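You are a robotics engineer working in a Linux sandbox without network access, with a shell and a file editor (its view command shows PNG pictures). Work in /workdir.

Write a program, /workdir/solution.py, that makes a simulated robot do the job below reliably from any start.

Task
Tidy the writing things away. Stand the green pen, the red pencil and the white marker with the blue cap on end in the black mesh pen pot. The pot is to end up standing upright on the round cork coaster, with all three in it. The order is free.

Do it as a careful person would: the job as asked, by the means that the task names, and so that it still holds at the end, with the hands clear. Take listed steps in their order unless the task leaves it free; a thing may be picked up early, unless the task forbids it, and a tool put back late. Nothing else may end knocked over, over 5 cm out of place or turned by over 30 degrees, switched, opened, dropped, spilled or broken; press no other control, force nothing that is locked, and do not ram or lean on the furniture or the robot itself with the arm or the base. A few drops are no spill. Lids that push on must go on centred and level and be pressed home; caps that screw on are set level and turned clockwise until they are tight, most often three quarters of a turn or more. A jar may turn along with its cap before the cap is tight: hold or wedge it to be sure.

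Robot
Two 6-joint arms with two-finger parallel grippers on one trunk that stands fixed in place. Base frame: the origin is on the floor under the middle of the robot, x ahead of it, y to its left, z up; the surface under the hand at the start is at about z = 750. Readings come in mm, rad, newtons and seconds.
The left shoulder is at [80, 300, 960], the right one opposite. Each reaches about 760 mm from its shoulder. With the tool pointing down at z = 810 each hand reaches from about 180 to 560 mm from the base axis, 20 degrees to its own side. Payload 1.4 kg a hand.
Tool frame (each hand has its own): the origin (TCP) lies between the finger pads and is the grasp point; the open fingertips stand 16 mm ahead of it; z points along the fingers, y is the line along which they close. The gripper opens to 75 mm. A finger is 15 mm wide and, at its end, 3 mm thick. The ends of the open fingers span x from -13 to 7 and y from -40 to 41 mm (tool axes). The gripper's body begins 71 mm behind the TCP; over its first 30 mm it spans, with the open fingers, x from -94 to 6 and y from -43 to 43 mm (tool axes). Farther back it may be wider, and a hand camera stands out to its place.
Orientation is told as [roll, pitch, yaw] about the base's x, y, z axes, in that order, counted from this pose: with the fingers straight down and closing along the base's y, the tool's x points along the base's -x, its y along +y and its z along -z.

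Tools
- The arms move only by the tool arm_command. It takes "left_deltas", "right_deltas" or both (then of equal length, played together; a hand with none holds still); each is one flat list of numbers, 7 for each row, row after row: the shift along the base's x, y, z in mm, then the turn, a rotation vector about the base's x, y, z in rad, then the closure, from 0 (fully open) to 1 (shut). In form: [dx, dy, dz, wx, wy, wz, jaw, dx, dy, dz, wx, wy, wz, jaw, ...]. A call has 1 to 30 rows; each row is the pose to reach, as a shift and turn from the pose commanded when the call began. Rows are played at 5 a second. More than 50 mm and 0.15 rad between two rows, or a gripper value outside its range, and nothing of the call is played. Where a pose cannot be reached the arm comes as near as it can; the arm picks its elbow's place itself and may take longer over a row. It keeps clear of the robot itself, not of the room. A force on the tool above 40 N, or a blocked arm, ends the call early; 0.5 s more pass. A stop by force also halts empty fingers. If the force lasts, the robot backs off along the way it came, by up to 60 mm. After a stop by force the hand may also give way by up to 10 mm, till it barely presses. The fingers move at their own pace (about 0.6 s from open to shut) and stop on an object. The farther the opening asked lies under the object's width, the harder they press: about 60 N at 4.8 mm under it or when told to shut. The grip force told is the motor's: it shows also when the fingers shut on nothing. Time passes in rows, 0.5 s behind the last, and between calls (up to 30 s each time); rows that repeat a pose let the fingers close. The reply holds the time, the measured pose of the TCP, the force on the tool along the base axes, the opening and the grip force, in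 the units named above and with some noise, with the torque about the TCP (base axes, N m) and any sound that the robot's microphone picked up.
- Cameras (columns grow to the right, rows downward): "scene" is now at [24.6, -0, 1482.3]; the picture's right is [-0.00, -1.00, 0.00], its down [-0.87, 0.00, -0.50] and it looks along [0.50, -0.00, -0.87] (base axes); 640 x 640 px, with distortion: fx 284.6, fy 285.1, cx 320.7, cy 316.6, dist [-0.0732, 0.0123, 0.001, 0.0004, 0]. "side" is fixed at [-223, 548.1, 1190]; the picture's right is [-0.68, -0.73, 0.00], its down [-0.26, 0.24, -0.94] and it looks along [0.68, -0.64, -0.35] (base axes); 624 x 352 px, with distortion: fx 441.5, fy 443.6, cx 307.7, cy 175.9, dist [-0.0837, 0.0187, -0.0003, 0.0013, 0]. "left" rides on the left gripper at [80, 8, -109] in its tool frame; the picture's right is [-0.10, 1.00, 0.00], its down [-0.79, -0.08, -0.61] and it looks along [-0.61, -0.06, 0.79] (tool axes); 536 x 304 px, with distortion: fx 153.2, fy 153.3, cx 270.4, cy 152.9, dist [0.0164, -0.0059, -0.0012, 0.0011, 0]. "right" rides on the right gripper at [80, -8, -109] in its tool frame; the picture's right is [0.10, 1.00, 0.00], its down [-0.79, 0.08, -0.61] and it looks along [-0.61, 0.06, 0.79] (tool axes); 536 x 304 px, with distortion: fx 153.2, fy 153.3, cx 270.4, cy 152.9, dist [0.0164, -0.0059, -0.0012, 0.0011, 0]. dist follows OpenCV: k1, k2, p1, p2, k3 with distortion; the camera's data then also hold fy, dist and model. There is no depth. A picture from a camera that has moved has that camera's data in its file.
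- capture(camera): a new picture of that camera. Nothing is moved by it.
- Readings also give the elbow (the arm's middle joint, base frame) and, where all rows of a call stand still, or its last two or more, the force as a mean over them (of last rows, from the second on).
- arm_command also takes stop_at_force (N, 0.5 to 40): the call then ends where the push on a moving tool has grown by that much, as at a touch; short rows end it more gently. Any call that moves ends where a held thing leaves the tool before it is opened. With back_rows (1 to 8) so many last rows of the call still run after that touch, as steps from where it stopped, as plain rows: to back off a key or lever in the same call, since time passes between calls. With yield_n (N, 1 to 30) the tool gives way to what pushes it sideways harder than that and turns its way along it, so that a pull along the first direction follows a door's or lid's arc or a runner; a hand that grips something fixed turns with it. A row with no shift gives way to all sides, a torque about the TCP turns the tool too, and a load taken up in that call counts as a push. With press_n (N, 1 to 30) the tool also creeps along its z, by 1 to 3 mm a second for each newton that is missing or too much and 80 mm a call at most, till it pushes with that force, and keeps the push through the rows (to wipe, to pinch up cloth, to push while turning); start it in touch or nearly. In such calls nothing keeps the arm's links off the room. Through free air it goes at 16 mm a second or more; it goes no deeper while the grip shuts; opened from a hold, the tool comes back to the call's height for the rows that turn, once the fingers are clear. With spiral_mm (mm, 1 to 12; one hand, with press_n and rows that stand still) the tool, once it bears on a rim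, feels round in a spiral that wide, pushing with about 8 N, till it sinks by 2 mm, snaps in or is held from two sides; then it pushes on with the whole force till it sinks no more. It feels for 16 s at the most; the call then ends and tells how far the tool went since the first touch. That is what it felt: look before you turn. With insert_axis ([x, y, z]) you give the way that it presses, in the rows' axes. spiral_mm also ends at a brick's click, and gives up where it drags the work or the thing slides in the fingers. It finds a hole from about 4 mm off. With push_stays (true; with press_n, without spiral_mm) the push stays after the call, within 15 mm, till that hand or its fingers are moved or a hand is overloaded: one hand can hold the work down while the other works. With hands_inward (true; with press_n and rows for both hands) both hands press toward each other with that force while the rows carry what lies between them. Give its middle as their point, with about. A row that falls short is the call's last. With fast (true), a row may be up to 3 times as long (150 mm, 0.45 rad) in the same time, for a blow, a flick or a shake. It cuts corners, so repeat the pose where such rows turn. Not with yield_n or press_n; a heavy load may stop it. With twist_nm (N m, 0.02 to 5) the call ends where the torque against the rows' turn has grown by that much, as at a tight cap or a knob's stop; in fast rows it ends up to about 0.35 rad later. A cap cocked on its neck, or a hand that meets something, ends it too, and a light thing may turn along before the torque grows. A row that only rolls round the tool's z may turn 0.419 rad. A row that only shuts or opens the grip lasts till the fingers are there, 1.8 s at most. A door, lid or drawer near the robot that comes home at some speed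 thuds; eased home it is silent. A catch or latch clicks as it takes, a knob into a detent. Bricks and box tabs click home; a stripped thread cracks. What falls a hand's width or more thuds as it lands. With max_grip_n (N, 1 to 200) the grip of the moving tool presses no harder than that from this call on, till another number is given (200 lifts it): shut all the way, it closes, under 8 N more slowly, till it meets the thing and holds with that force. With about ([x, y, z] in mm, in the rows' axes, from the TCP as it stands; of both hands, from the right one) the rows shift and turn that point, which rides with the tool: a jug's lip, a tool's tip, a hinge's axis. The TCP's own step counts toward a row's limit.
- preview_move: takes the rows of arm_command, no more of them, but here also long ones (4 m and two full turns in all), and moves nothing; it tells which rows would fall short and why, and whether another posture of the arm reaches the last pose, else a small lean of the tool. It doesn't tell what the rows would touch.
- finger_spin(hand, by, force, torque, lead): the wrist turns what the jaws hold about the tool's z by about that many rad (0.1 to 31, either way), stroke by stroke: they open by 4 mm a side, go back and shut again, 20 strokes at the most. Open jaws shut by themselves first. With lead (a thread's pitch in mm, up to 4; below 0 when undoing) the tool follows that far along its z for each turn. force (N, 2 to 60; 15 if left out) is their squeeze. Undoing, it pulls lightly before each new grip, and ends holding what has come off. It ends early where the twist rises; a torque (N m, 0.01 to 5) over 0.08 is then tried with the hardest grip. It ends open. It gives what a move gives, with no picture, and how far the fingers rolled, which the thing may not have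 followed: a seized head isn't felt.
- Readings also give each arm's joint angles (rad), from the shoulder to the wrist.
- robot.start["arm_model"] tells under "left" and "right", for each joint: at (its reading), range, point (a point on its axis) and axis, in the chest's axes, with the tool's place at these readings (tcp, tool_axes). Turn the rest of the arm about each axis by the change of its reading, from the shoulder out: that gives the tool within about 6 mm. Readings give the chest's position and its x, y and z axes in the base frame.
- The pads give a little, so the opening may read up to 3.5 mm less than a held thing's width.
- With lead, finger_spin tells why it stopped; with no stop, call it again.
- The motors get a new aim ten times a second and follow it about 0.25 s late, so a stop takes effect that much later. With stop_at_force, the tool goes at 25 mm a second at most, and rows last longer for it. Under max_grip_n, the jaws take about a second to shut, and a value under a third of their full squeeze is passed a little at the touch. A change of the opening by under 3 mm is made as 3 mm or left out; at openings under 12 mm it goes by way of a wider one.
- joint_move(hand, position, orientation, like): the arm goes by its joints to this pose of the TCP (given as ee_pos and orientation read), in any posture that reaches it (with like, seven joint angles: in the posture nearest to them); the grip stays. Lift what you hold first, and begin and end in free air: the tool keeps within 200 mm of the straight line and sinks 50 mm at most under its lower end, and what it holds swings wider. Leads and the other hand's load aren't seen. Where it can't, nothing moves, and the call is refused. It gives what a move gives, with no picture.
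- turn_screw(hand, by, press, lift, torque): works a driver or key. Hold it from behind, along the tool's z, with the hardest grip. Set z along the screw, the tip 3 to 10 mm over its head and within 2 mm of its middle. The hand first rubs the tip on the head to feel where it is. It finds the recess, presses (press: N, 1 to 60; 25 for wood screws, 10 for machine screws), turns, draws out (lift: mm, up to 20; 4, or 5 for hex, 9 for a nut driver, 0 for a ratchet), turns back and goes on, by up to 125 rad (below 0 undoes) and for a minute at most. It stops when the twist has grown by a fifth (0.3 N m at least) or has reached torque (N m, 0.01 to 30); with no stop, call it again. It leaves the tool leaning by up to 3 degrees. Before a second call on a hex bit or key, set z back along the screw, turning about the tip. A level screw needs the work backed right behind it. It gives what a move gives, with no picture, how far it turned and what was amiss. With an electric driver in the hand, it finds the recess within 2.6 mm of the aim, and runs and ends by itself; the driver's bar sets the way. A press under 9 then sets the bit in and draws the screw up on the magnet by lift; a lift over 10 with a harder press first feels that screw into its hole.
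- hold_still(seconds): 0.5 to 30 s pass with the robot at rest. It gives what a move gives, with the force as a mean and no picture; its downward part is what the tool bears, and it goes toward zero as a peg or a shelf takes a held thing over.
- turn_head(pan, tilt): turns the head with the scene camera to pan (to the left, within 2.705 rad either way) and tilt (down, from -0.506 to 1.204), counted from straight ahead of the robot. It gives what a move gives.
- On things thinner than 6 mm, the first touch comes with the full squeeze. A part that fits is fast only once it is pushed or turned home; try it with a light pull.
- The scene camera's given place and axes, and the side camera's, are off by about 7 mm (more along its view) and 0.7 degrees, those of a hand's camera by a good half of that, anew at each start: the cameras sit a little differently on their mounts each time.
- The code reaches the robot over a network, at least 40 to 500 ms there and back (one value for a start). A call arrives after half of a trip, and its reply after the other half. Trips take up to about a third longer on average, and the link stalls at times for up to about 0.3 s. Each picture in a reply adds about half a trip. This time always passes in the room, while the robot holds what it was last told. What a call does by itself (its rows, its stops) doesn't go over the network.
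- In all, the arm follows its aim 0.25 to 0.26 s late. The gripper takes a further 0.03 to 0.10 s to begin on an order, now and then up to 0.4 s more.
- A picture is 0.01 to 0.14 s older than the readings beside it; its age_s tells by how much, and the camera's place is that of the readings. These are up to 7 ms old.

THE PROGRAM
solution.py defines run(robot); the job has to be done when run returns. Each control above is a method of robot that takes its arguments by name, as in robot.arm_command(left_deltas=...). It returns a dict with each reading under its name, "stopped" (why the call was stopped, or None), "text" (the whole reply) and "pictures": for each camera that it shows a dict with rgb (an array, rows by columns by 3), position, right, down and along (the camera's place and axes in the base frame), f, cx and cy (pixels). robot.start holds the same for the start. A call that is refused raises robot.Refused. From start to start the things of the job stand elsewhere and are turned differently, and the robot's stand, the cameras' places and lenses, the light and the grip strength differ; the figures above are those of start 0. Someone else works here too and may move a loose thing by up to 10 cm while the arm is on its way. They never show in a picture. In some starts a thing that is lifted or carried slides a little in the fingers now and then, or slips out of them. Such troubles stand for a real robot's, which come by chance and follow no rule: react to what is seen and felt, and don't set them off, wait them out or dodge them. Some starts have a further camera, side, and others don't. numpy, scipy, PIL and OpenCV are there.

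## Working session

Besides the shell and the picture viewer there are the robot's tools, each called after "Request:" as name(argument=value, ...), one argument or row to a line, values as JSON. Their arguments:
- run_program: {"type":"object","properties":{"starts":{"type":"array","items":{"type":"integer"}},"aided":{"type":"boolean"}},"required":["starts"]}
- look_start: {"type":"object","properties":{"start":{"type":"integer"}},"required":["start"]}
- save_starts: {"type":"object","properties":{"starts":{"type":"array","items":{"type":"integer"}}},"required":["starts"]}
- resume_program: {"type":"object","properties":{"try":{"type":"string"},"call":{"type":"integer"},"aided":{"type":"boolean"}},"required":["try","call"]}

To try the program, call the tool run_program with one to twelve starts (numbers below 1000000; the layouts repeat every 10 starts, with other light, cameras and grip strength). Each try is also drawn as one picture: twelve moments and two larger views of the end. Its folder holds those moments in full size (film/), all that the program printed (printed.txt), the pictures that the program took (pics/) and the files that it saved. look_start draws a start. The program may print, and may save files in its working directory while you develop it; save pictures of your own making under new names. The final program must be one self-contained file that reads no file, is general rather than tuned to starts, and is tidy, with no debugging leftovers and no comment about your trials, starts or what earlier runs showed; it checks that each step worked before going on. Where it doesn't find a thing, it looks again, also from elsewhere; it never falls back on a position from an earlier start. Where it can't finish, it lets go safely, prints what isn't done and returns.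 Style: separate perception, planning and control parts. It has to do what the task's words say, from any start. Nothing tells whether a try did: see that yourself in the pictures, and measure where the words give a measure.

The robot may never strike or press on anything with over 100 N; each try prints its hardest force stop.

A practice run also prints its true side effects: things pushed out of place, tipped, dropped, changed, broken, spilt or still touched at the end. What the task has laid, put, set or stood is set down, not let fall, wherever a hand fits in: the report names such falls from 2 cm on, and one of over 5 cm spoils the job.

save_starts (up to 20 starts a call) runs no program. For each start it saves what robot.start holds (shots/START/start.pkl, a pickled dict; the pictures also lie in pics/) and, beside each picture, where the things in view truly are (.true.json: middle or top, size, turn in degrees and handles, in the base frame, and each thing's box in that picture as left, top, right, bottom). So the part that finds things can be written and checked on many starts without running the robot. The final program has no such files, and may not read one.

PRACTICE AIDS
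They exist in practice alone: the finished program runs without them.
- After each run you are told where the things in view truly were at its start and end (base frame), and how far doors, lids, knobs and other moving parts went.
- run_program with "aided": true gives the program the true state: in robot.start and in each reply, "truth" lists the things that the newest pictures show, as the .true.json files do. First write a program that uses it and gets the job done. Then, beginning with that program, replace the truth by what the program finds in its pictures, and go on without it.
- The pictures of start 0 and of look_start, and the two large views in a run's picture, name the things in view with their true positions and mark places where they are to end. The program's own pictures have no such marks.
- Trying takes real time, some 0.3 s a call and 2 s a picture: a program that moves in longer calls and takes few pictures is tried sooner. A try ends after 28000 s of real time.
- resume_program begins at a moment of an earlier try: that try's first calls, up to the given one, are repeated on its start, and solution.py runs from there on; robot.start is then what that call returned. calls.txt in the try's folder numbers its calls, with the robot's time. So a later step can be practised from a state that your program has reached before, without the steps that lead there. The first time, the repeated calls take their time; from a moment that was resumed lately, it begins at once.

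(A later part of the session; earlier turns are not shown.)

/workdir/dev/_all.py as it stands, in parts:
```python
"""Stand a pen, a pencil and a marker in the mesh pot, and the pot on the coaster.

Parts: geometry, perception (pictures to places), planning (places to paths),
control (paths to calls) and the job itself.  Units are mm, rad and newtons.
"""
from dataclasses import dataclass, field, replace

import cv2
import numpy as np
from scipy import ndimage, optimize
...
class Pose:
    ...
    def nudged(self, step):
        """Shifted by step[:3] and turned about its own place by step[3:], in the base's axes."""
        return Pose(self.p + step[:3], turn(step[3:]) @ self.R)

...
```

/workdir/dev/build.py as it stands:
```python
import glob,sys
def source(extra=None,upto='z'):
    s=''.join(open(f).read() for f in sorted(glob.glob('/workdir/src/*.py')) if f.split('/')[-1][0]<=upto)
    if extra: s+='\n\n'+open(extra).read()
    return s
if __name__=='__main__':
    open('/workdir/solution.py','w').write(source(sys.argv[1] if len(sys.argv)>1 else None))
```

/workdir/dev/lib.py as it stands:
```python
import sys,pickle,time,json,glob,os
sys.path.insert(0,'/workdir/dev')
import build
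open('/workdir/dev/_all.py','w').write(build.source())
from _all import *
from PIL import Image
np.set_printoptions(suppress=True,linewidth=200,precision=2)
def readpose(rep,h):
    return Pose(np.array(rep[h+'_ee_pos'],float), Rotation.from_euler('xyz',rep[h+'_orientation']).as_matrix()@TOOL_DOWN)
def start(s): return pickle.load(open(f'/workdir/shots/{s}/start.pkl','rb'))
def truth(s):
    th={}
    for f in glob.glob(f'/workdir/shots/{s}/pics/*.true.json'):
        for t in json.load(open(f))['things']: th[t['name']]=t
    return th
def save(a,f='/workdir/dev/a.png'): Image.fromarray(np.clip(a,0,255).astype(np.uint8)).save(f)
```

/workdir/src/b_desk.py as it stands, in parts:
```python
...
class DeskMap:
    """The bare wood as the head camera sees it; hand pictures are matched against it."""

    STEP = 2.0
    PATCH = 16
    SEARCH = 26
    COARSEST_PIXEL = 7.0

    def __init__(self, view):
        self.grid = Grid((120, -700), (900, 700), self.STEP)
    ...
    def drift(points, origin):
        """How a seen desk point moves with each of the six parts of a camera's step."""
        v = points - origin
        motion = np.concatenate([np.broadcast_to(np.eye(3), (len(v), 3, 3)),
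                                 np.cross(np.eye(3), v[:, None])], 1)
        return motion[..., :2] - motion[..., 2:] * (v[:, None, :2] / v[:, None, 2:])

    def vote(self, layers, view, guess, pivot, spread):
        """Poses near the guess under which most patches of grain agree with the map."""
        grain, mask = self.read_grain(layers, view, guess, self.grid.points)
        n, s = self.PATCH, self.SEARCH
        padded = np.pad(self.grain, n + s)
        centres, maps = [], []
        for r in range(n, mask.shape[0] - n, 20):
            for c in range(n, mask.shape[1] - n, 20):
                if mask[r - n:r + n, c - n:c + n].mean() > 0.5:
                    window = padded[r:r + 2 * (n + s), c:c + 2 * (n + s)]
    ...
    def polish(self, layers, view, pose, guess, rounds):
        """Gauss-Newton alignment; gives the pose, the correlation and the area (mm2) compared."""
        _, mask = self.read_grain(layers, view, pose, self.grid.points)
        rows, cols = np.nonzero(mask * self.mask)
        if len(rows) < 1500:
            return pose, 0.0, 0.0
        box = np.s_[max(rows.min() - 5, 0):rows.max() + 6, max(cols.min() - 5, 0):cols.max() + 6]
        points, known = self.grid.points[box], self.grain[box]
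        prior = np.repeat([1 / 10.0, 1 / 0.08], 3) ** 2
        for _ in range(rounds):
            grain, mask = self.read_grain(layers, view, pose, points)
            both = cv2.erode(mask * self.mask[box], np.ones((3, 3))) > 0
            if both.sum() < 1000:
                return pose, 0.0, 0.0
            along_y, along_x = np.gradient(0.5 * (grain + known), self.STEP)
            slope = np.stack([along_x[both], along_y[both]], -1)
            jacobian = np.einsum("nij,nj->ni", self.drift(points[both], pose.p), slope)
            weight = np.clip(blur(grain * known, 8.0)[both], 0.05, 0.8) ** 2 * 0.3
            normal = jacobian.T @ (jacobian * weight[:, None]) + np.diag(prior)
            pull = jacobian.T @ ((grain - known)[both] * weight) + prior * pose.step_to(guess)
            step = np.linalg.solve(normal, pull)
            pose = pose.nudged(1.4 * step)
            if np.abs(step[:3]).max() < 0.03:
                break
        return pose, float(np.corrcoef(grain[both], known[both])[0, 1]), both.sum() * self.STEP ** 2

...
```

View /workdir/dev/a.png

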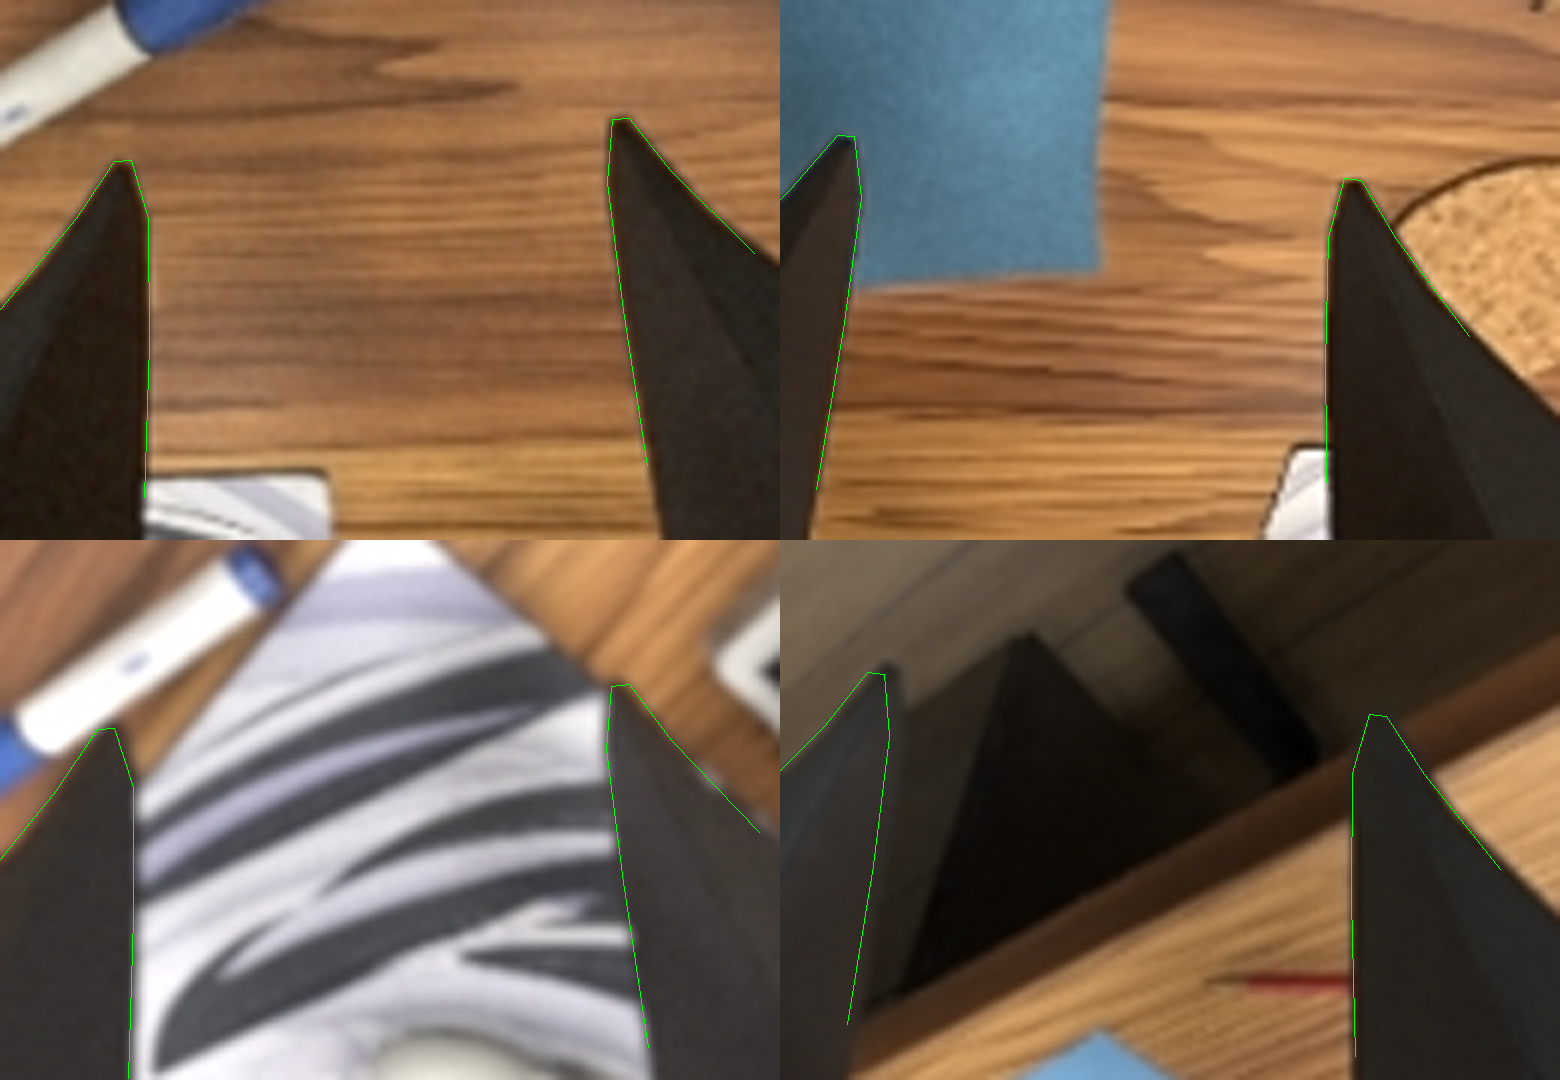

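```bash
cd /workdir; cat > src/a_base.py <<'E'
"""Stand a pen, a pencil and a marker in the mesh pot, and the pot on the coaster.

Parts: geometry, the things of the job, perception (pictures to places), planning
(places to paths), control (paths to calls) and the job.  Units: mm, rad, newtons.

The head camera's picture of the desk defines the frame in which everything is found
and planned.  Each hand picture is matched against it, which tells where that hand
really is, whatever its motors read.
"""
import itertools
from dataclasses import dataclass, field, replace
from functools import cached_property, lru_cache

import cv2
import numpy as np
from scipy import ndimage
from scipy.spatial import cKDTree
from scipy.spatial.transform import Rotation

# ======================================================================
# Geometry
# ======================================================================

UP = np.array([0.0, 0.0, 1.0])
TOOL_DOWN = np.diag([-1.0, 1.0, -1.0])
HANDS = ("left", "right")


def norm(v):
    return np.sqrt(np.sum(np.square(v), axis=-1))


def unit(v):
    v = np.asarray(v, float)
    return v / np.maximum(norm(v), 1e-9)[..., None]


def turn(vector):
    return Rotation.from_rotvec(vector).as_matrix()


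def rotvec(matrix):
    return Rotation.from_matrix(matrix).as_rotvec()


def wrapped(angle):
    return (angle + np.pi) % (2 * np.pi) - np.pi


def heading(angle):
    """Level unit vectors at these angles from the base's x."""
    angle = np.asarray(angle, float)
    return np.stack([np.cos(angle), np.sin(angle), np.zeros_like(angle)], -1)


def bearing(v):
    return np.arctan2(v[..., 1], v[..., 0])


def at_height(points, z):
    points = np.asarray(points, float)
    return np.concatenate([points[..., :2], np.zeros_like(points[..., :1]) + np.asarray(z)[..., None]], -1)


def ramp(x, low, high):
    return np.clip((x - low) / (high - low), 0, 1)


def all_pairings(*values):
    """Every combination of the given lists, as one flat array for each list."""
    return [grid.ravel() for grid in np.meshgrid(*values, indexing="ij")]


def segment_distance(points, start, end):
    along = end - start
    share = np.clip(np.sum((points - start) * along, -1) / np.sum(along * along, -1), 0, 1)
    return norm(points - start - share[..., None] * along)


def climb(score, seeds, sigma, rounds=9, keep=10, brood=14):
    """The best parameters that a narrowing random search finds from the seeds, and their score."""
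    random = np.random.default_rng(1)
    params = np.asarray(seeds, float)
    for k in range(rounds):
        best = params[np.argsort(-score(params))[:keep]]
        offspring = np.repeat(best, brood, 0)
        params = np.concatenate([best, offspring + random.normal(size=offspring.shape) * sigma * 0.72 ** k])
    values = score(params)
    return params[np.argmax(values)], float(values.max())


@dataclass(frozen=True)
class Pose:
    """A place p and axes R (columns), or stacks of them."""
    p: np.ndarray
    R: np.ndarray

    def __matmul__(self, other):
        return Pose(self.p + self.R @ other.p, self.R @ other.R)

    def __getitem__(self, index):
        return Pose(self.p[index], self.R[index])

    def inverse(self):
        return Pose(-self.R.T @ self.p, self.R.T)

    def apply(self, points):
        points = np.asarray(points, float)
        return points @ np.swapaxes(self.R, -1, -2) + (self.p[..., None, :] if points.ndim > 1 else self.p)

    def shifted(self, shift):
        return Pose(self.p + shift, self.R)

    def nudged(self, step):
        """Shifted by step[:3] and turned about its own place by step[3:], in the base's axes."""
        return Pose(self.p + step[:3], turn(step[3:]) @ self.R)

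    def step_to(self, other):
        return np.concatenate([other.p - self.p, rotvec(other.R @ self.R.T)])


# ======================================================================
# The things of the job
# ======================================================================

DESK_Z = 750.0
POT_RADIUS, POT_INSIDE, POT_HEIGHT, POT_FLOOR = 40.0, 36.5, 98.0, 3.0
COASTER_RADIUS, COASTER_HEIGHT = 50.0, 6.0


@dataclass(frozen=True)
class Kind:
    """A writing thing.  Bands are (colour, from, to, radius, weight), counted from its back end."""
    name: str
    length: float
    radius: float
    bands: tuple
    grips: tuple


MARKER = Kind("marker", 135, 9.0, (("blue", 0, 8, 7.5, 1.5), ("white", 8, 87, 8.3, 0.6),
                                   ("blue", 89, 135, 9.0, 1.5)), (16, 119))
PEN = Kind("pen", 142, 5.0, (("green", 7, 53, 4.8, 1.2), ("green", 57, 87, 4.8, 1.2),
                             ("dark", 87, 122, 4.8, 0.5)), (21, 114))
PENCIL = Kind("pencil", 172, 4.0, (("red", 0, 10.5, 3.8, 0.5), ("red", 24.5, 160, 3.8, 1.0)), (36, 140))
KINDS = (MARKER, PEN, PENCIL)


@dataclass(frozen=True)
class Rod:
    """A writing thing in place: its back end and the direction toward its front end."""
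    kind: Kind
    back: np.ndarray
    axis: np.ndarray

    def at(self, s):
        return self.back + np.multiply.outer(s, self.axis)

    @property
    def ends(self):
        return self.at([0.0, self.kind.length])

    @property
    def middle(self):
        return self.at(self.kind.length / 2)

    @property
    def foot(self):
        return min(self.ends, key=lambda end: end[2])

    def moved(self, pose):
        return Rod(self.kind, pose.apply(self.back), pose.R @ self.axis)


@dataclass
class Scene:
    """What is known of the desk.  The pot is given by the middle of its underside."""
    pot: np.ndarray = None
    coaster: np.ndarray = None
    lying: dict = field(default_factory=dict)
    potted: dict = field(default_factory=dict)

    def off_centre(self):
        return norm(self.pot[:2] - self.coaster[:2])
E
cat > src/b_view.py <<'E'


# ======================================================================
# Perception: pictures
# ======================================================================

WOOD_HUE = np.array([0.0, 0.36, -0.66], np.float32)


def sample(image, pixels):
    """Bilinear samples of an image at any array of pixels; zero outside."""
    flat = np.asarray(pixels, np.float32).reshape(-1, 2)
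    padded = np.zeros((-(-len(flat) // 2048) * 2048, 2), np.float32)
    padded[:len(flat)] = flat
    out = cv2.remap(image, padded.reshape(-1, 2048, 2), None, cv2.INTER_LINEAR)
    return out.reshape((-1,) + image.shape[2:])[:len(flat)].reshape(np.shape(pixels)[:-1] + image.shape[2:])


def blur(image, sigma):
    return cv2.GaussianBlur(np.asarray(image, np.float32), (0, 0), sigma)


def masked_blur(image, mask, sigma):
    return blur(image * mask, sigma) / np.maximum(blur(mask, sigma), 1e-3)


def log_colour(rgb):
    """Brightness, red against green, and blue against red and green, as logarithms."""
    r, g, b = np.moveaxis(np.log(np.asarray(rgb, np.float32) + 8), -1, 0)
    return np.stack([0.35 * r + 0.5 * g + 0.15 * b, r - g, b - 0.5 * (r + g)], -1)


class View:
    """A picture with its lens and the camera's pose (axes: right, down, along)."""

    def __init__(self, picture):
        self.rgb = np.asarray(picture["rgb"])[..., :3].astype(np.float32)
        axes = np.column_stack([picture["right"], picture["down"], picture["along"]])
        self.pose = Pose(np.array(picture["position"], float), Rotation.from_matrix(axes).as_matrix())
        self.focal = np.array([picture["f"], picture.get("fy", picture["f"])], float)
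        self.centre = np.array([picture["cx"], picture["cy"]], float)
        self.dist = np.array(picture.get("dist", np.zeros(5)), float)
        self.size = np.array(self.rgb.shape[1::-1])
        self.widest = 1.3 * np.max(norm(self.plane_points(self.size * [[0, 0], [1, 0], [0, 1], [1, 1]]))) ** 2
        self.free_depth = np.full(self.rgb.shape[:2], 5000.0, np.float32)

    def distort(self, xy):
        k1, k2, p1, p2, k3 = self.dist[:5]
        x, y = xy[..., 0], xy[..., 1]
        r2 = x * x + y * y
        radial = 1 + r2 * (k1 + r2 * (k2 + r2 * k3))
        return np.stack([x * radial + 2 * p1 * x * y + p2 * (r2 + 2 * x * x),
                         y * radial + p1 * (r2 + 2 * y * y) + 2 * p2 * x * y], -1)

    def plane_points(self, pixels):
        wanted = (np.asarray(pixels, float) - self.centre) / self.focal
        xy = wanted.copy()
        for _ in range(12):
            xy += wanted - self.distort(xy)
        return xy

    def depth(self, points):
        return (points - self.pose.p) @ self.pose.R[:, 2]

    def pixel_size(self, points):
        """Millimetres that a pixel spans at these points."""
        return np.maximum(self.depth(points), 1) / self.focal[0]

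    def project(self, points, pose=None):
        """Pixels of base-frame points; far outside the picture for points out of view."""
        pose = pose or self.pose
        local = (np.asarray(points, float) - pose.p) @ pose.R
        depth = local[..., 2:]
        xy = local[..., :2] / np.maximum(depth, 1e-3)
        seen = (depth > 1) & (xy[..., :1] ** 2 + xy[..., 1:] ** 2 < self.widest)
        return np.where(seen, self.distort(np.where(seen, xy, 0)) * self.focal + self.centre, -1e4)

    def onto_level(self, pixels, z):
        """Where the rays of these pixels meet the level z; far away for rays that do not."""
        xy = self.plane_points(pixels)
        rays = np.concatenate([xy, np.ones_like(xy[..., :1])], -1) @ self.pose.R.T
        return self.pose.p + rays * (z - self.pose.p[2]) / np.minimum(rays[..., 2:], -1e-3)

    def hide_behind(self, parts, grow):
        """Notes that convex parts of the robot, given as points, cover what lies behind them."""
        for points in parts:
            pixels = self.project(points)
            seen = pixels[:, 0] > -1e3
            if seen.sum() >= 3:
                depth = max(float(np.percentile(self.depth(points[seen]), 60)), 30.0)
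                hull = cv2.convexHull(np.rint(pixels[seen]).astype(np.int32))
                cover = np.full_like(self.free_depth, 5000.0)
                cv2.fillConvexPoly(cover, hull, depth)
                cv2.polylines(cover, [hull], True, depth, 1 + 2 * int(min(grow * self.focal[0] / depth, 12)))
                np.minimum(self.free_depth, cover, out=self.free_depth)

    def sees(self, points, pixels=None):
        pixels = self.project(points) if pixels is None else pixels
        return sample(self.free_depth, pixels) > np.maximum(self.depth(points), 1)

    def uncovered(self, pixels):
        """Whether these pixels lie in the picture and show no part of the robot."""
        return sample(self.free_depth, pixels) > 4990

    @cached_property
    def colour(self):
        """Log colour with the wood's brightness at zero and the colour cast taken out."""
        colour = log_colour(self.rgb)
        flat = colour[::2, ::2].reshape(-1, 3)
        warm = (flat[:, 0] > 4.0) & (flat[:, 1] > 0.2) & (flat[:, 1] < 0.7) & (flat[:, 2] < -0.35)
        if warm.sum() < 300:
            return colour - np.array([np.log(145), 0, 0], np.float32)
        warm &= flat[:, 0] >= np.percentile(flat[warm, 0], 90) - 0.5
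        return colour - np.median(flat[warm], axis=0) + WOOD_HUE

    @cached_property
    def marks(self):
        """For each colour of the things, how much each pixel looks like it (0 to 1)."""
        light, red, blue = np.moveaxis(blur(self.colour, 0.5), -1, 0)
        magenta, bright = blue + 1.5 * red, ramp(light, -2.0, -1.5)
        grey = ramp(np.hypot(red, 0.6 * blue), 0.36, 0.2)
        return {"red": ramp(magenta, 0.15, 0.6) * ramp(red, 0.3, 0.45) * bright,
                "green": ramp(-magenta, 0.35, 0.9) * ramp(-red, -0.1, 0.15) * bright,
                "blue": ramp(blue + 0.5 * red, 0.15, 0.45) * ramp(magenta, -0.12, 0.08) * ramp(red, 0.1, -0.05) * bright,
                "white": grey * ramp(light, -0.45, -0.1),
                "dark": ramp(light, -0.35, -0.85) * ramp(np.hypot(red, 0.6 * blue), 0.6, 0.4)}

    @cached_property
    def wood(self):
        off = blur(self.colour, 1.0) - WOOD_HUE
        wood = (off[..., 0] > -0.6) & (np.abs(off[..., 1] - 0.02) < 0.2) & (np.abs(off[..., 2] + 0.02) < 0.33)
        return cv2.erode(wood.astype(np.float32), np.ones((3, 3)), borderValue=0)
E
cat > src/c_desk.py <<'E'


# ======================================================================
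# Perception: the desk's grain as a map that tells where a hand camera is
# ======================================================================

def level_grid(low, high, step, z):
    """Points of a level raster; columns run along the base's x, rows along its y."""
    x, y = np.meshgrid(np.arange(low[0], high[0], step), np.arange(low[1], high[1], step))
    return np.stack([x, y, np.full_like(x, z)], -1)


class DeskMap:
    """The bare wood as the head camera sees it; hand pictures are matched against it."""

    LOW, HIGH, STEP = (120.0, -700.0), (900.0, 700.0), 2.0
    PATCH, SEARCH = 16, 26
    COARSEST_PIXEL = 7.0

    def __init__(self, view):
        self.points = level_grid(self.LOW, self.HIGH, self.STEP, DESK_Z)
        self.grain, self.mask = self.read_grain(self.layers(view), view, view.pose, self.points)
        self.edge_point, self.inward = self.front_edge(view)
        on_desk = self.depth(self.points) > 2
        self.grain, self.mask = self.grain * on_desk, self.mask * on_desk

    def front_edge(self, view):
        """A point of the desk's front edge and the level direction from there onto the desk."""
        near = self.points[(np.abs(self.points[..., 1]) < 380) & (self.points[..., 0] < 760)][::7]
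        pixels = view.project(near)
        colour = sample(view.colour, pixels)
        top = (sample(view.wood, pixels) > 0.5) * ramp(colour[:, 0], -0.5, -0.2)
        floor = ramp(colour[:, 0], -0.35, -0.65)
        best = (-np.inf, None, None)
        for inward in heading(np.radians(np.arange(-50, 50.5, 1.0))):
            bins = ((near @ inward + 400) / 3).astype(int)
            votes = np.bincount(bins, (top - floor) * view.uncovered(pixels), 500)
            rise = np.correlate(votes, np.r_[-np.linspace(0.3, 1, 20), np.linspace(1, 0.3, 20)], "same")
            best = max(best, (rise.max(), (3 * np.argmax(rise) - 400) * inward, inward), key=lambda b: b[0])
        return best[1:]

    def depth(self, points):
        """How far behind the desk's front edge these points lie."""
        return (points - self.edge_point) @ self.inward

    @staticmethod
    def layers(view):
        return np.dstack([blur(view.colour[..., 0], 0.5), view.wood * (view.free_depth > 4990)])

    def read_grain(self, layers, view, pose, points):
        seen = sample(layers, view.project(points, pose))
        reach = points - pose.p
        span = (reach @ pose.R[:, 2]) ** 2 / view.focal[0] / np.abs(reach[..., 2])
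        mask = ((seen[..., 1] > 0.95) & (span < self.COARSEST_PIXEL)).astype(np.float32)
        band = masked_blur(seen[..., 0], mask, 1.0) - masked_blur(seen[..., 0], mask, 5.0)
        band /= np.sqrt(masked_blur(band * band, mask, 10.0) + 0.012 ** 2)
        return np.clip(band, -2.5, 2.5) * mask, mask

    @staticmethod
    def drift(points, origin):
        """How a seen desk point moves with each of the six parts of a camera's step."""
        v = points - origin
        motion = np.concatenate([np.broadcast_to(np.eye(3), (len(v), 3, 3)), np.cross(np.eye(3), v[:, None])], 1)
        return motion[..., :2] - motion[..., 2:] * (v[:, None, :2] / v[:, None, 2:])

    def vote(self, layers, view, guess, spread):
        """Poses near the guess under which most patches of grain agree with the map."""
        grain, mask = self.read_grain(layers, view, guess, self.points)
        n, s = self.PATCH, self.SEARCH
        rows, cols = all_pairings(np.arange(n, mask.shape[0] - n, 20), np.arange(n, mask.shape[1] - n, 20))
        filled = cv2.blur(mask * (self.depth(self.points) > -30), (2 * n, 2 * n))[rows, cols] > 0.5
        if filled.sum() < 4:
            return []
        rows, cols = rows[filled], cols[filled]
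        nearest = np.argsort(norm(self.points[rows, cols] - guess.p))[:70]
        rows, cols = rows[nearest], cols[nearest]
        padded = np.pad(self.grain, n + s)
        maps = np.array([cv2.matchTemplate(padded[r:r + 2 * (n + s), c:c + 2 * (n + s)],
                                           grain[r - n:r + n, c - n:c + n], cv2.TM_CCORR) for r, c in zip(rows, cols)])
        maps = np.pad(np.maximum(maps / (4 * n * n), 0) ** 2, ((0, 0), (1, 1), (1, 1)))
        centres, sigma = self.points[rows, cols], np.repeat(spread, 3)
        random = np.random.default_rng(0)
        steps = random.normal(size=(12000, 6)) * sigma
        for slack, shrink in ((5, 0.25), (3, 0.1), (1, 0.04), (1, 0.0)):
            turns, origin = turn(steps[:, 3:]), guess.p + steps[:, :3]
            rays = (centres - guess.p) @ np.swapaxes(turns, 1, 2)
            hits = origin[:, None] + rays * ((DESK_Z - origin[:, None, 2]) / rays[..., 2])[..., None]
            cell = np.clip(np.rint((hits - centres)[..., :2] / self.STEP) + s + 1, 0, 2 * s + 2).astype(int)
            tolerant = ndimage.maximum_filter(maps, (1, slack, slack))
            order = np.argsort(-tolerant[np.arange(len(maps)), cell[..., 1], cell[..., 0]].sum(1))
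            if shrink:
                steps = np.repeat(steps[order[:150]], 30, 0)
                steps = steps + random.normal(size=steps.shape) * sigma * shrink
        taken = []
        for k in order[:600]:
            if len(taken) < 3 and all(np.abs(cell[k] - cell[other]).mean() > 2 for other in taken):
                taken.append(k)
        return [Pose(origin[k], turns[k] @ guess.R) for k in taken]

    def polish(self, layers, view, pose, guess, rounds):
        """Gauss-Newton alignment; gives the pose and the correlation that it reaches."""
        _, mask = self.read_grain(layers, view, pose, self.points)
        rows, cols = np.nonzero(mask * self.mask)
        if len(rows) < 2000:
            return pose, 0.0
        box = np.s_[max(rows.min() - 5, 0):rows.max() + 6, max(cols.min() - 5, 0):cols.max() + 6]
        points, known = self.points[box], self.grain[box]
        prior = np.repeat([1 / 10.0, 1 / 0.08], 3) ** 2
        for _ in range(rounds):
            grain, mask = self.read_grain(layers, view, pose, points)
            both = cv2.erode(mask * self.mask[box], np.ones((3, 3))) > 0
            if both.sum() < 1500:
                return pose, 0.0
            along_y, along_x = np.gradient(0.5 * (grain + known), self.STEP)
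            slope = np.stack([along_x[both], along_y[both]], -1)
            jacobian = np.einsum("nij,nj->ni", self.drift(points[both], pose.p), slope)
            weight = 0.3 * np.clip(blur(grain * known, 8.0)[both], 0.05, 0.8) ** 2
            normal = jacobian.T @ (jacobian * weight[:, None]) + np.diag(prior)
            pull = jacobian.T @ ((grain - known)[both] * weight) + prior * pose.step_to(guess)
            step = np.linalg.solve(normal, pull)
            pose = pose.nudged(1.4 * step)
            if np.abs(step[:3]).max() < 0.03:
                break
        return pose, float(np.corrcoef(grain[both], known[both])[0, 1])

    def locate(self, view, guess):
        """The true pose of a hand camera that is thought to be near guess, or None."""
        layers = self.layers(view)
        spreads = ((5.0, 0.025), (14.0, 0.05))
        best = (guess, 0.0)
        for pose in itertools.chain.from_iterable(self.vote(layers, view, guess, spread) for spread in spreads):
            best = max(best, self.polish(layers, view, pose, guess, 8), key=lambda found: found[1])
            if best[1] > 0.55:
                break
        pose, view.match = self.polish(layers, view, best[0], guess, 12)
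        return pose if view.match > 0.45 else None


FINGER_OUTLINE = np.array([[6.5, 8.9, -20], [6, 4.3, 0], [5.4, 2.4, 16], [5.4, -0.2, 16],
                           [-6, -0.2, 16], [-19.3, -0.2, 0], [-32, -0.2, -20]])


def mount_shift(view, mount, width):
    """How far (tool axes) a hand camera sits from its given mount, by the fingers' outline; or None."""
    bright = ramp(view.colour[..., 0], -1.0, -0.3)
    corners = np.array([(FINGER_OUTLINE + [0, width / 2, 0]) * [1, side, 1] for side in (-1, 1)])
    shares = np.linspace(0.05, 0.95, 10)[:, None]

    def contrast(shifts):
        pixels = view.project(corners - shifts[:, None, None], mount)
        edges = np.diff(pixels, axis=2)
        outward = unit(edges[..., ::-1] * [1, -1]) * np.array([1, -1])[:, None, None]
        spots = pixels[:, :, :-1, None] + shares * edges[:, :, :, None]
        rise = sum(sample(bright, spots + gap * outward[:, :, :, None])
                   - sample(bright, spots - gap * outward[:, :, :, None]) for gap in (0.6, 1.4))
        return np.sum(rise.mean(-1) / 2 * norm(edges), (1, 2)) / np.sum(norm(edges), (1, 2))

    seeds = np.column_stack(all_pairings(*[np.arange(-12, 12.1, 2.0)] * 3))
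    shift, clarity = climb(contrast, seeds, np.full(3, 1.2))
    return shift if clarity > 0.55 else None
E
cat > src/d_things.py <<'E'


# ======================================================================
# Perception: finding the things in located pictures
# ======================================================================

@lru_cache(None)
def band_stations(kind):
    """For each band, places along the rod with their lengths; negative just beyond its ends."""
    stations = []
    for colour, start, end, radius, weight in kind.bands:
        count = int(np.ceil((end - start) / 2.5))
        inside = start + (np.arange(count) + 0.5) * (end - start) / count
        beyond = np.array([s for s in (start - 4, start - 2, end + 2, end + 4)
                           if not any(c == colour and a - 3 < s < b + 3 and a != start for c, a, b, _, _ in kind.bands)])
        lengths = np.r_[np.full(count, (end - start) / count), np.full(len(beyond), -2.0)]
        stations.append((colour, np.r_[inside, beyond], lengths, radius, weight))
    return stations


def rod_match(view, kind, backs, axes, pot=None):
    """For many poses of a rod: a score, the length of its telling colour that is seen, and that is in view."""
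    score, seen, in_view = np.zeros((3, len(backs)))
    for colour, s, lengths, radius, weight in band_stations(kind):
        points = backs[:, None] + s[:, None] * axes[:, None]
        pixels = view.project(points)
        size = view.pixel_size(points)
        count = int(np.sum(lengths > 0))
        tangent = np.diff(view.project(points[:, :1] + np.array([0.0, s[count - 1] - s[0]])[:, None] * axes[:, None]), axis=1)
        across = unit(tangent[..., ::-1] * [1, -1])
        slant = norm(np.cross(axes[:, None], unit(points - view.pose.p)))
        half = radius / size / np.sqrt(view.depth(points).clip(1) / norm(points - view.pose.p))
        inner, outer = np.maximum(half - 1.2, 0.25 * half)[..., None] * across, (half + 1.3)[..., None] * across
        mark = view.marks[colour]
        core = (sample(mark, pixels) + sample(mark, pixels + inner) + sample(mark, pixels - inner)) / 3
        flank = (sample(mark, pixels + outer) + sample(mark, pixels - outer)) / 2
        shown = view.sees(points, pixels) * slant
        doubt = 0.25 if pot is None else np.where(behind_mesh(view, points, pot), 0.05, 0.2)
        gain = np.where(lengths > 0, core - 0.7 * flank - doubt, core - flank)
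        score += weight * np.sum(shown * gain * lengths, 1)
        if colour == kind.bands[0][0]:
            seen += np.sum(shown * np.clip(2 * (core - flank), 0, 1) * lengths.clip(0), 1)
            in_view += np.sum(shown * lengths.clip(0), 1)
    return score, seen, in_view


def behind_mesh(view, points, pot):
    """Whether the pot's wall stands between the camera and points in or near the pot."""
    sight = view.pose.p - points
    below = pot[2] + POT_HEIGHT - points[..., 2]
    crossing = points + sight * (below / np.maximum(sight[..., 2], 1))[..., None]
    return (below > 0) & (norm(crossing[..., :2] - pot[:2]) > POT_INSIDE)


@dataclass(frozen=True)
class Sighting:
    """A rod as found, with its score and how many mm of its colour each view saw and could have seen."""
    rod: Rod
    score: float
    seen: np.ndarray
    in_view: np.ndarray

    def convincing(self, length, share):
        return self.seen.max() >= length and self.seen.sum() >= share * self.in_view.sum()


def fit_rod(views, kind, poses, seeds, sigma, penalty=None, pot=None):
    """The best rod among those that poses(parameters) gives, as back ends and axes."""
    def score(params):
        total = sum(rod_match(view, kind, *poses(params), pot)[0] for view in views)
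        return total - penalty(params) if penalty else total

    params, value = climb(score, seeds, np.array(sigma, float), rounds=11)
    backs, axes = poses(params[None])
    _, seen, in_view = np.array([rod_match(view, kind, backs, axes, pot) for view in views])[..., 0].T
    return Sighting(Rod(kind, backs[0], axes[0]), value, seen, in_view)


def find_lying(views, kind, within, near=None):
    """A rod that lies on the desk where within(points) holds; only close to the rod near, if given."""
    level, random = DESK_Z + kind.radius, np.random.default_rng(2)
    colour = kind.bands[0][0]
    places = np.concatenate([np.arange(start, end) for c, start, end, _, _ in kind.bands if c == colour])
    seeds = [np.empty((0, 3))] if near is None else [[[*near.middle[:2], bearing(near.axis)]]]
    for view in views:
        pixels = np.argwhere(view.marks[colour] > 0.35)[:, ::-1]
        points = view.onto_level(pixels, level)
        points = points[within(points) & (near is None or norm(points - near.middle) < 260)]
        if len(points) < 5:
            continue
        points = points[np.unique(np.rint(points[:, :2] / 3), axis=0, return_index=True)[1]]
        first = points[random.integers(len(points), size=900)]
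        around = cKDTree(points).query_ball_point(first, 0.7 * kind.length)
        second = points[[random.choice(found) for found in around]]
        angle = bearing(second - first) + np.pi * random.integers(2, size=len(first))
        middle = first + (kind.length / 2 - random.choice(places, len(first)))[:, None] * heading(angle)
        seeds.append(np.column_stack([middle[:, :2], angle]))
    seeds = np.concatenate(seeds)
    if not len(seeds):
        return None

    def poses(params):
        axes = heading(params[:, 2])
        return at_height(params, level) - axes * kind.length / 2, axes

    def search(seeds):
        return fit_rod(views, kind, poses, seeds, (3, 3, 0.04))

    found = search(seeds)
    offsets = np.arange(-kind.length / 2, kind.length / 2, 3.0)
    turned = np.column_stack([found.rod.at(kind.length / 2 + offsets)[:, :2], np.full_like(offsets, bearing(-found.rod.axis))])
    found = max(found, search(turned), key=lambda f: f.score)
    return found if found.convincing(25, 0.45) and found.score > 15 else None


def find_potted(views, kind, pot, others=()):
    """A rod that stands on the pot's floor and comes out through its mouth, or None."""
    room, random = POT_INSIDE - kind.radius + 1.5, np.random.default_rng(3)
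    floor, rise = pot[2] + POT_FLOOR + 0.4 * kind.radius, POT_HEIGHT - POT_FLOOR - 0.4 * kind.radius
    foot = heading(random.uniform(0, 2 * np.pi, 2500)) * room * random.uniform(0, 1, (2500, 1)) ** 0.35
    mouth = heading(random.uniform(0, 2 * np.pi, 2500)) * room * random.uniform(0, 1, (2500, 1)) ** 0.15
    seeds = np.column_stack([foot[:, :2], mouth[:, :2]])

    def outside(params):
        return 4 * (np.maximum(norm(params[:, :2]) - room, 0) ** 2 + np.maximum(norm(params[:, 2:]) - room, 0) ** 2)

    def search(back_down):
        def poses(params):
            feet, axes = at_height(pot[:2] + params[:, :2], floor), unit(at_height(params[:, 2:] - params[:, :2], rise))
            return (feet, axes) if back_down else (feet + axes * kind.length, -axes)
        return fit_rod(views, kind, poses, seeds, (4, 4, 3, 3), outside, pot)

    found = max(search(True), search(False), key=lambda f: f.score)
    return found if found.convincing(12, 0.25) and found.score > 10 else None


def circle(radius, count):
    return radius * heading(np.arange(count) * 2 * np.pi / count)


def pot_match(view, pots, count):
    """How well the dark rim and the dark foot of a pot show at these places, and the share in view."""
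    light = blur(view.colour[..., 0], 0.5)
    ring = circle(1.0, count)

    def edge(radius, z):
        points = pots[:, None] + radius * ring + z * UP
        pixels = view.project(points)
        outward = unit(np.roll(pixels, -1, 1) - np.roll(pixels, 1, 1))[..., ::-1] * [1, -1]
        outward *= np.sign(np.sum(outward * (pixels - view.project(pots + z * UP)[:, None]), -1))[..., None]
        return pixels, outward / view.pixel_size(points)[..., None], outward

    pixels, per_mm, per_pixel = edge(POT_RADIUS - 1.5, POT_HEIGHT - 3)
    gap = 3.2 * per_mm + 1.0 * per_pixel
    centre = sample(light, pixels)
    ridge = np.clip(sample(light, pixels + gap) - centre, -0.3, 0.6) + np.clip(sample(light, pixels - gap) - centre, -0.3, 0.6)
    rim_shown = view.uncovered(pixels)
    rim = np.mean(rim_shown * ridge * ramp(centre, -0.1, -0.6), 1)

    pixels, per_mm, per_pixel = edge(POT_RADIUS - 0.5, 0)
    facing = np.sum(ring * (view.pose.p - pots)[:, None], -1) > 0.5 * POT_RADIUS
    dark = view.marks["dark"]
    step = sum(sample(dark, pixels - k * per_pixel) - sample(dark, pixels + k * per_pixel) for k in (0.8, 2.0)) / 2
    foot = np.mean(view.uncovered(pixels) * facing * step, 1) * 1.5
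    floor = view.project(pots[:, None] + circle(24.0, 8) + POT_FLOOR * UP)
    filled = np.mean(view.uncovered(floor) * (sample(dark, floor) - 0.6), 1)
    return rim + foot + 0.5 * filled, rim_shown.mean(1)


def find_pot(views, seeds, height):
    """The middle of the underside of an upright pot near one of the seeds; height(places) gives its level."""
    def score(params, count=40):
        pots = at_height(params, height(params))
        return sum(pot_match(view, pots, count)[0] for view in views)

    seeds = seeds[:, :2]
    if len(seeds) > 600:
        seeds = seeds[np.argsort(-score(seeds, 12))[:600]]
    place, _ = climb(score, seeds, np.full(2, 2.0), rounds=7)
    pot = at_height(place, height(place[None])[0])
    match, shown = np.array([pot_match(view, pot[None], 40) for view in views])[..., 0].T
    find_pot.last = (match, shown)
    return pot if shown.max() > 0.45 and match.sum() > 0.55 * shown.sum() else None


def coaster_match(view, places, count):
    """How well the edge of a cork disc shows at these places, and the share of it in view."""
    colour = blur(view.colour, 0.6)
    cork = colour[..., 0] - 1.2 * colour[..., 1]
    plain = ramp(np.abs(colour[..., 1] - 0.27), 0.2, 0.1) * ramp(np.abs(colour[..., 2] + 0.56), 0.3, 0.17)
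    ring = circle(1.0, count)
    gap = (1.2 + 0.9 * view.pixel_size(places))[:, None, None]
    inner, outer = (view.project(places[:, None] + (COASTER_RADIUS + side * gap) * ring) for side in (-1, 1))
    shown = view.uncovered(inner) & view.uncovered(outer) & (sample(view.marks["dark"], inner) < 0.3)
    step = np.clip(sample(cork, inner) - sample(cork, outer), -0.15, 0.3) / 0.3
    return np.mean(shown * (step * sample(plain, inner) - 0.1), 1), shown.mean(1)


def find_coaster(views, seeds):
    """The middle of the coaster's top, near one of the seeds, or None."""
    def score(params, count=72):
        return sum(coaster_match(view, at_height(params, DESK_Z + COASTER_HEIGHT), count)[0] for view in views)

    seeds = seeds[:, :2]
    if len(seeds) > 600:
        seeds = seeds[np.argsort(-score(seeds, 16))[:600]]
    place, _ = climb(score, seeds, np.full(2, 2.0), rounds=7)
    coaster = at_height(place, DESK_Z + COASTER_HEIGHT)
    match, shown = np.array([coaster_match(view, coaster[None], 72) for view in views])[..., 0].T
    find_coaster.last = (match, shown)
    return coaster if shown.max() > 0.35 and match.sum() > 0.33 * shown.sum() else None
E
cat > src/e_arm.py <<'E'


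# ======================================================================
# Planning: the arms' kinematics and shape
# ======================================================================

def axis_turns(axis, angles):
    """Rotation matrices about the base's x (0), y (1) or z (2)."""
    angles = np.asarray(angles, float)
    i, j = (axis + 1) % 3, (axis + 2) % 3
    out = np.zeros(angles.shape + (3, 3))
    out[..., axis, axis] = 1
    out[..., i, i] = out[..., j, j] = np.cos(angles)
    out[..., j, i] = np.sin(angles)
    out[..., i, j] = -np.sin(angles)
    return out


def prism(near, far, spacing):
    """Points along the edges of a solid between two rectangles, each (x0, x1, y0, y1, z)."""
    faces = [np.array([[x0, y0, z], [x1, y0, z], [x1, y1, z], [x0, y1, z]], float) for x0, x1, y0, y1, z in (near, far)]
    edges = [(face[k], face[k - 1]) for face in faces for k in range(4)] + list(zip(*faces))
    points = np.concatenate([np.linspace(a, b, int(norm(b - a) / spacing) + 2) for a, b in edges])
    return np.unique(points.round(3), axis=0)


def finger_parts(width):
    """Both fingers at that opening as convex parts in the tool frame."""
    y = width / 2
    tip, waist, root = (-6, 5.5, y, y + 2.6, 16), (-38, 7, y, y + 9, -20), (-94, 7, y, y + 25, -60)
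    parts = [prism(tip, waist, 8), prism(waist, root, 18)]
    return parts + [part * [1, -1, 1] for part in parts]


BODY_PARTS = [prism((-94, 7, -45, 45, -60), (-94, 7, -45, 45, -88), 22),
              prism((-72, -16, -28, 28, -88), (-72, -16, -28, 28, -195), 30)]
CAMERA_PARTS = [prism((73, 102, -20, 20, -102), (73, 102, -20, 20, -132), 20),
                prism((-16, 75, -12, 12, -114), (-16, 75, -12, 12, -124), 18)]


@lru_cache(None)
def hand_points(width):
    return np.unique(np.concatenate(finger_parts(width) + BODY_PARTS + CAMERA_PARTS), axis=0)


class Kinematics:
    """Closed-form kinematics of one arm.  All methods take stacks of postures or poses.

    A posture is: swing, shoulder, elbow, wrist pitch, wrist yaw, roll; all zero with
    the upper arm upright and the forearm and the tool pointing ahead.
    """

    JOINTS = [0, 1, 3, 4, 5, 6]
    ZERO = np.array([0, 0, np.pi / 2, 0, np.pi / 2, 0])
    AXES = [2, 1, 1, 1, 2, 0]
    TOOL_AHEAD = np.array([[0.0, 0, 1], [0, 1, 0], [-1, 0, 0]])
    RESERVE = np.array([0.1, 0.1, 0.12, 0.16, 0.25, 0.1])
    LINK_RADIUS = 42.0

    def __init__(self, model, chest):
        chain = Pose(np.array(chest, float), np.eye(3))
        points, signs = [], []
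        for joint, zero, about in zip(self.JOINTS, self.ZERO, self.AXES):
            axis, point = unit(model["axis"][joint]), np.array(model["point"][joint], float)
            points.append(chain.apply(point))
            signs.append(np.sign((chain.R @ axis)[about]))
            spin = turn(axis * (zero - model["at"][joint]))
            chain = chain @ Pose(point - spin @ point, spin)
        self.signs = np.array(signs)
        limits = np.sort((np.array(model["range"])[self.JOINTS].T - self.ZERO) * self.signs, axis=0)
        self.limits = limits + [self.RESERVE, -self.RESERVE]
        self.base = at_height(points[0], points[1][2])
        self.offset = points[1][0] - points[0][0]
        self.upper = points[2][2] - points[1][2]
        self.fore = (points[3] - points[2]) * [1, 0, 1]
        self.wrist = points[4][0] - points[3][0]
        self.tcp = (chain.apply(model["tcp"]) - points[3] - [self.wrist, 0, 0]) * [1, 0, 1] @ self.TOOL_AHEAD

    def posture(self, readings):
        return (np.array(readings, float)[self.JOINTS] - self.ZERO) * self.signs

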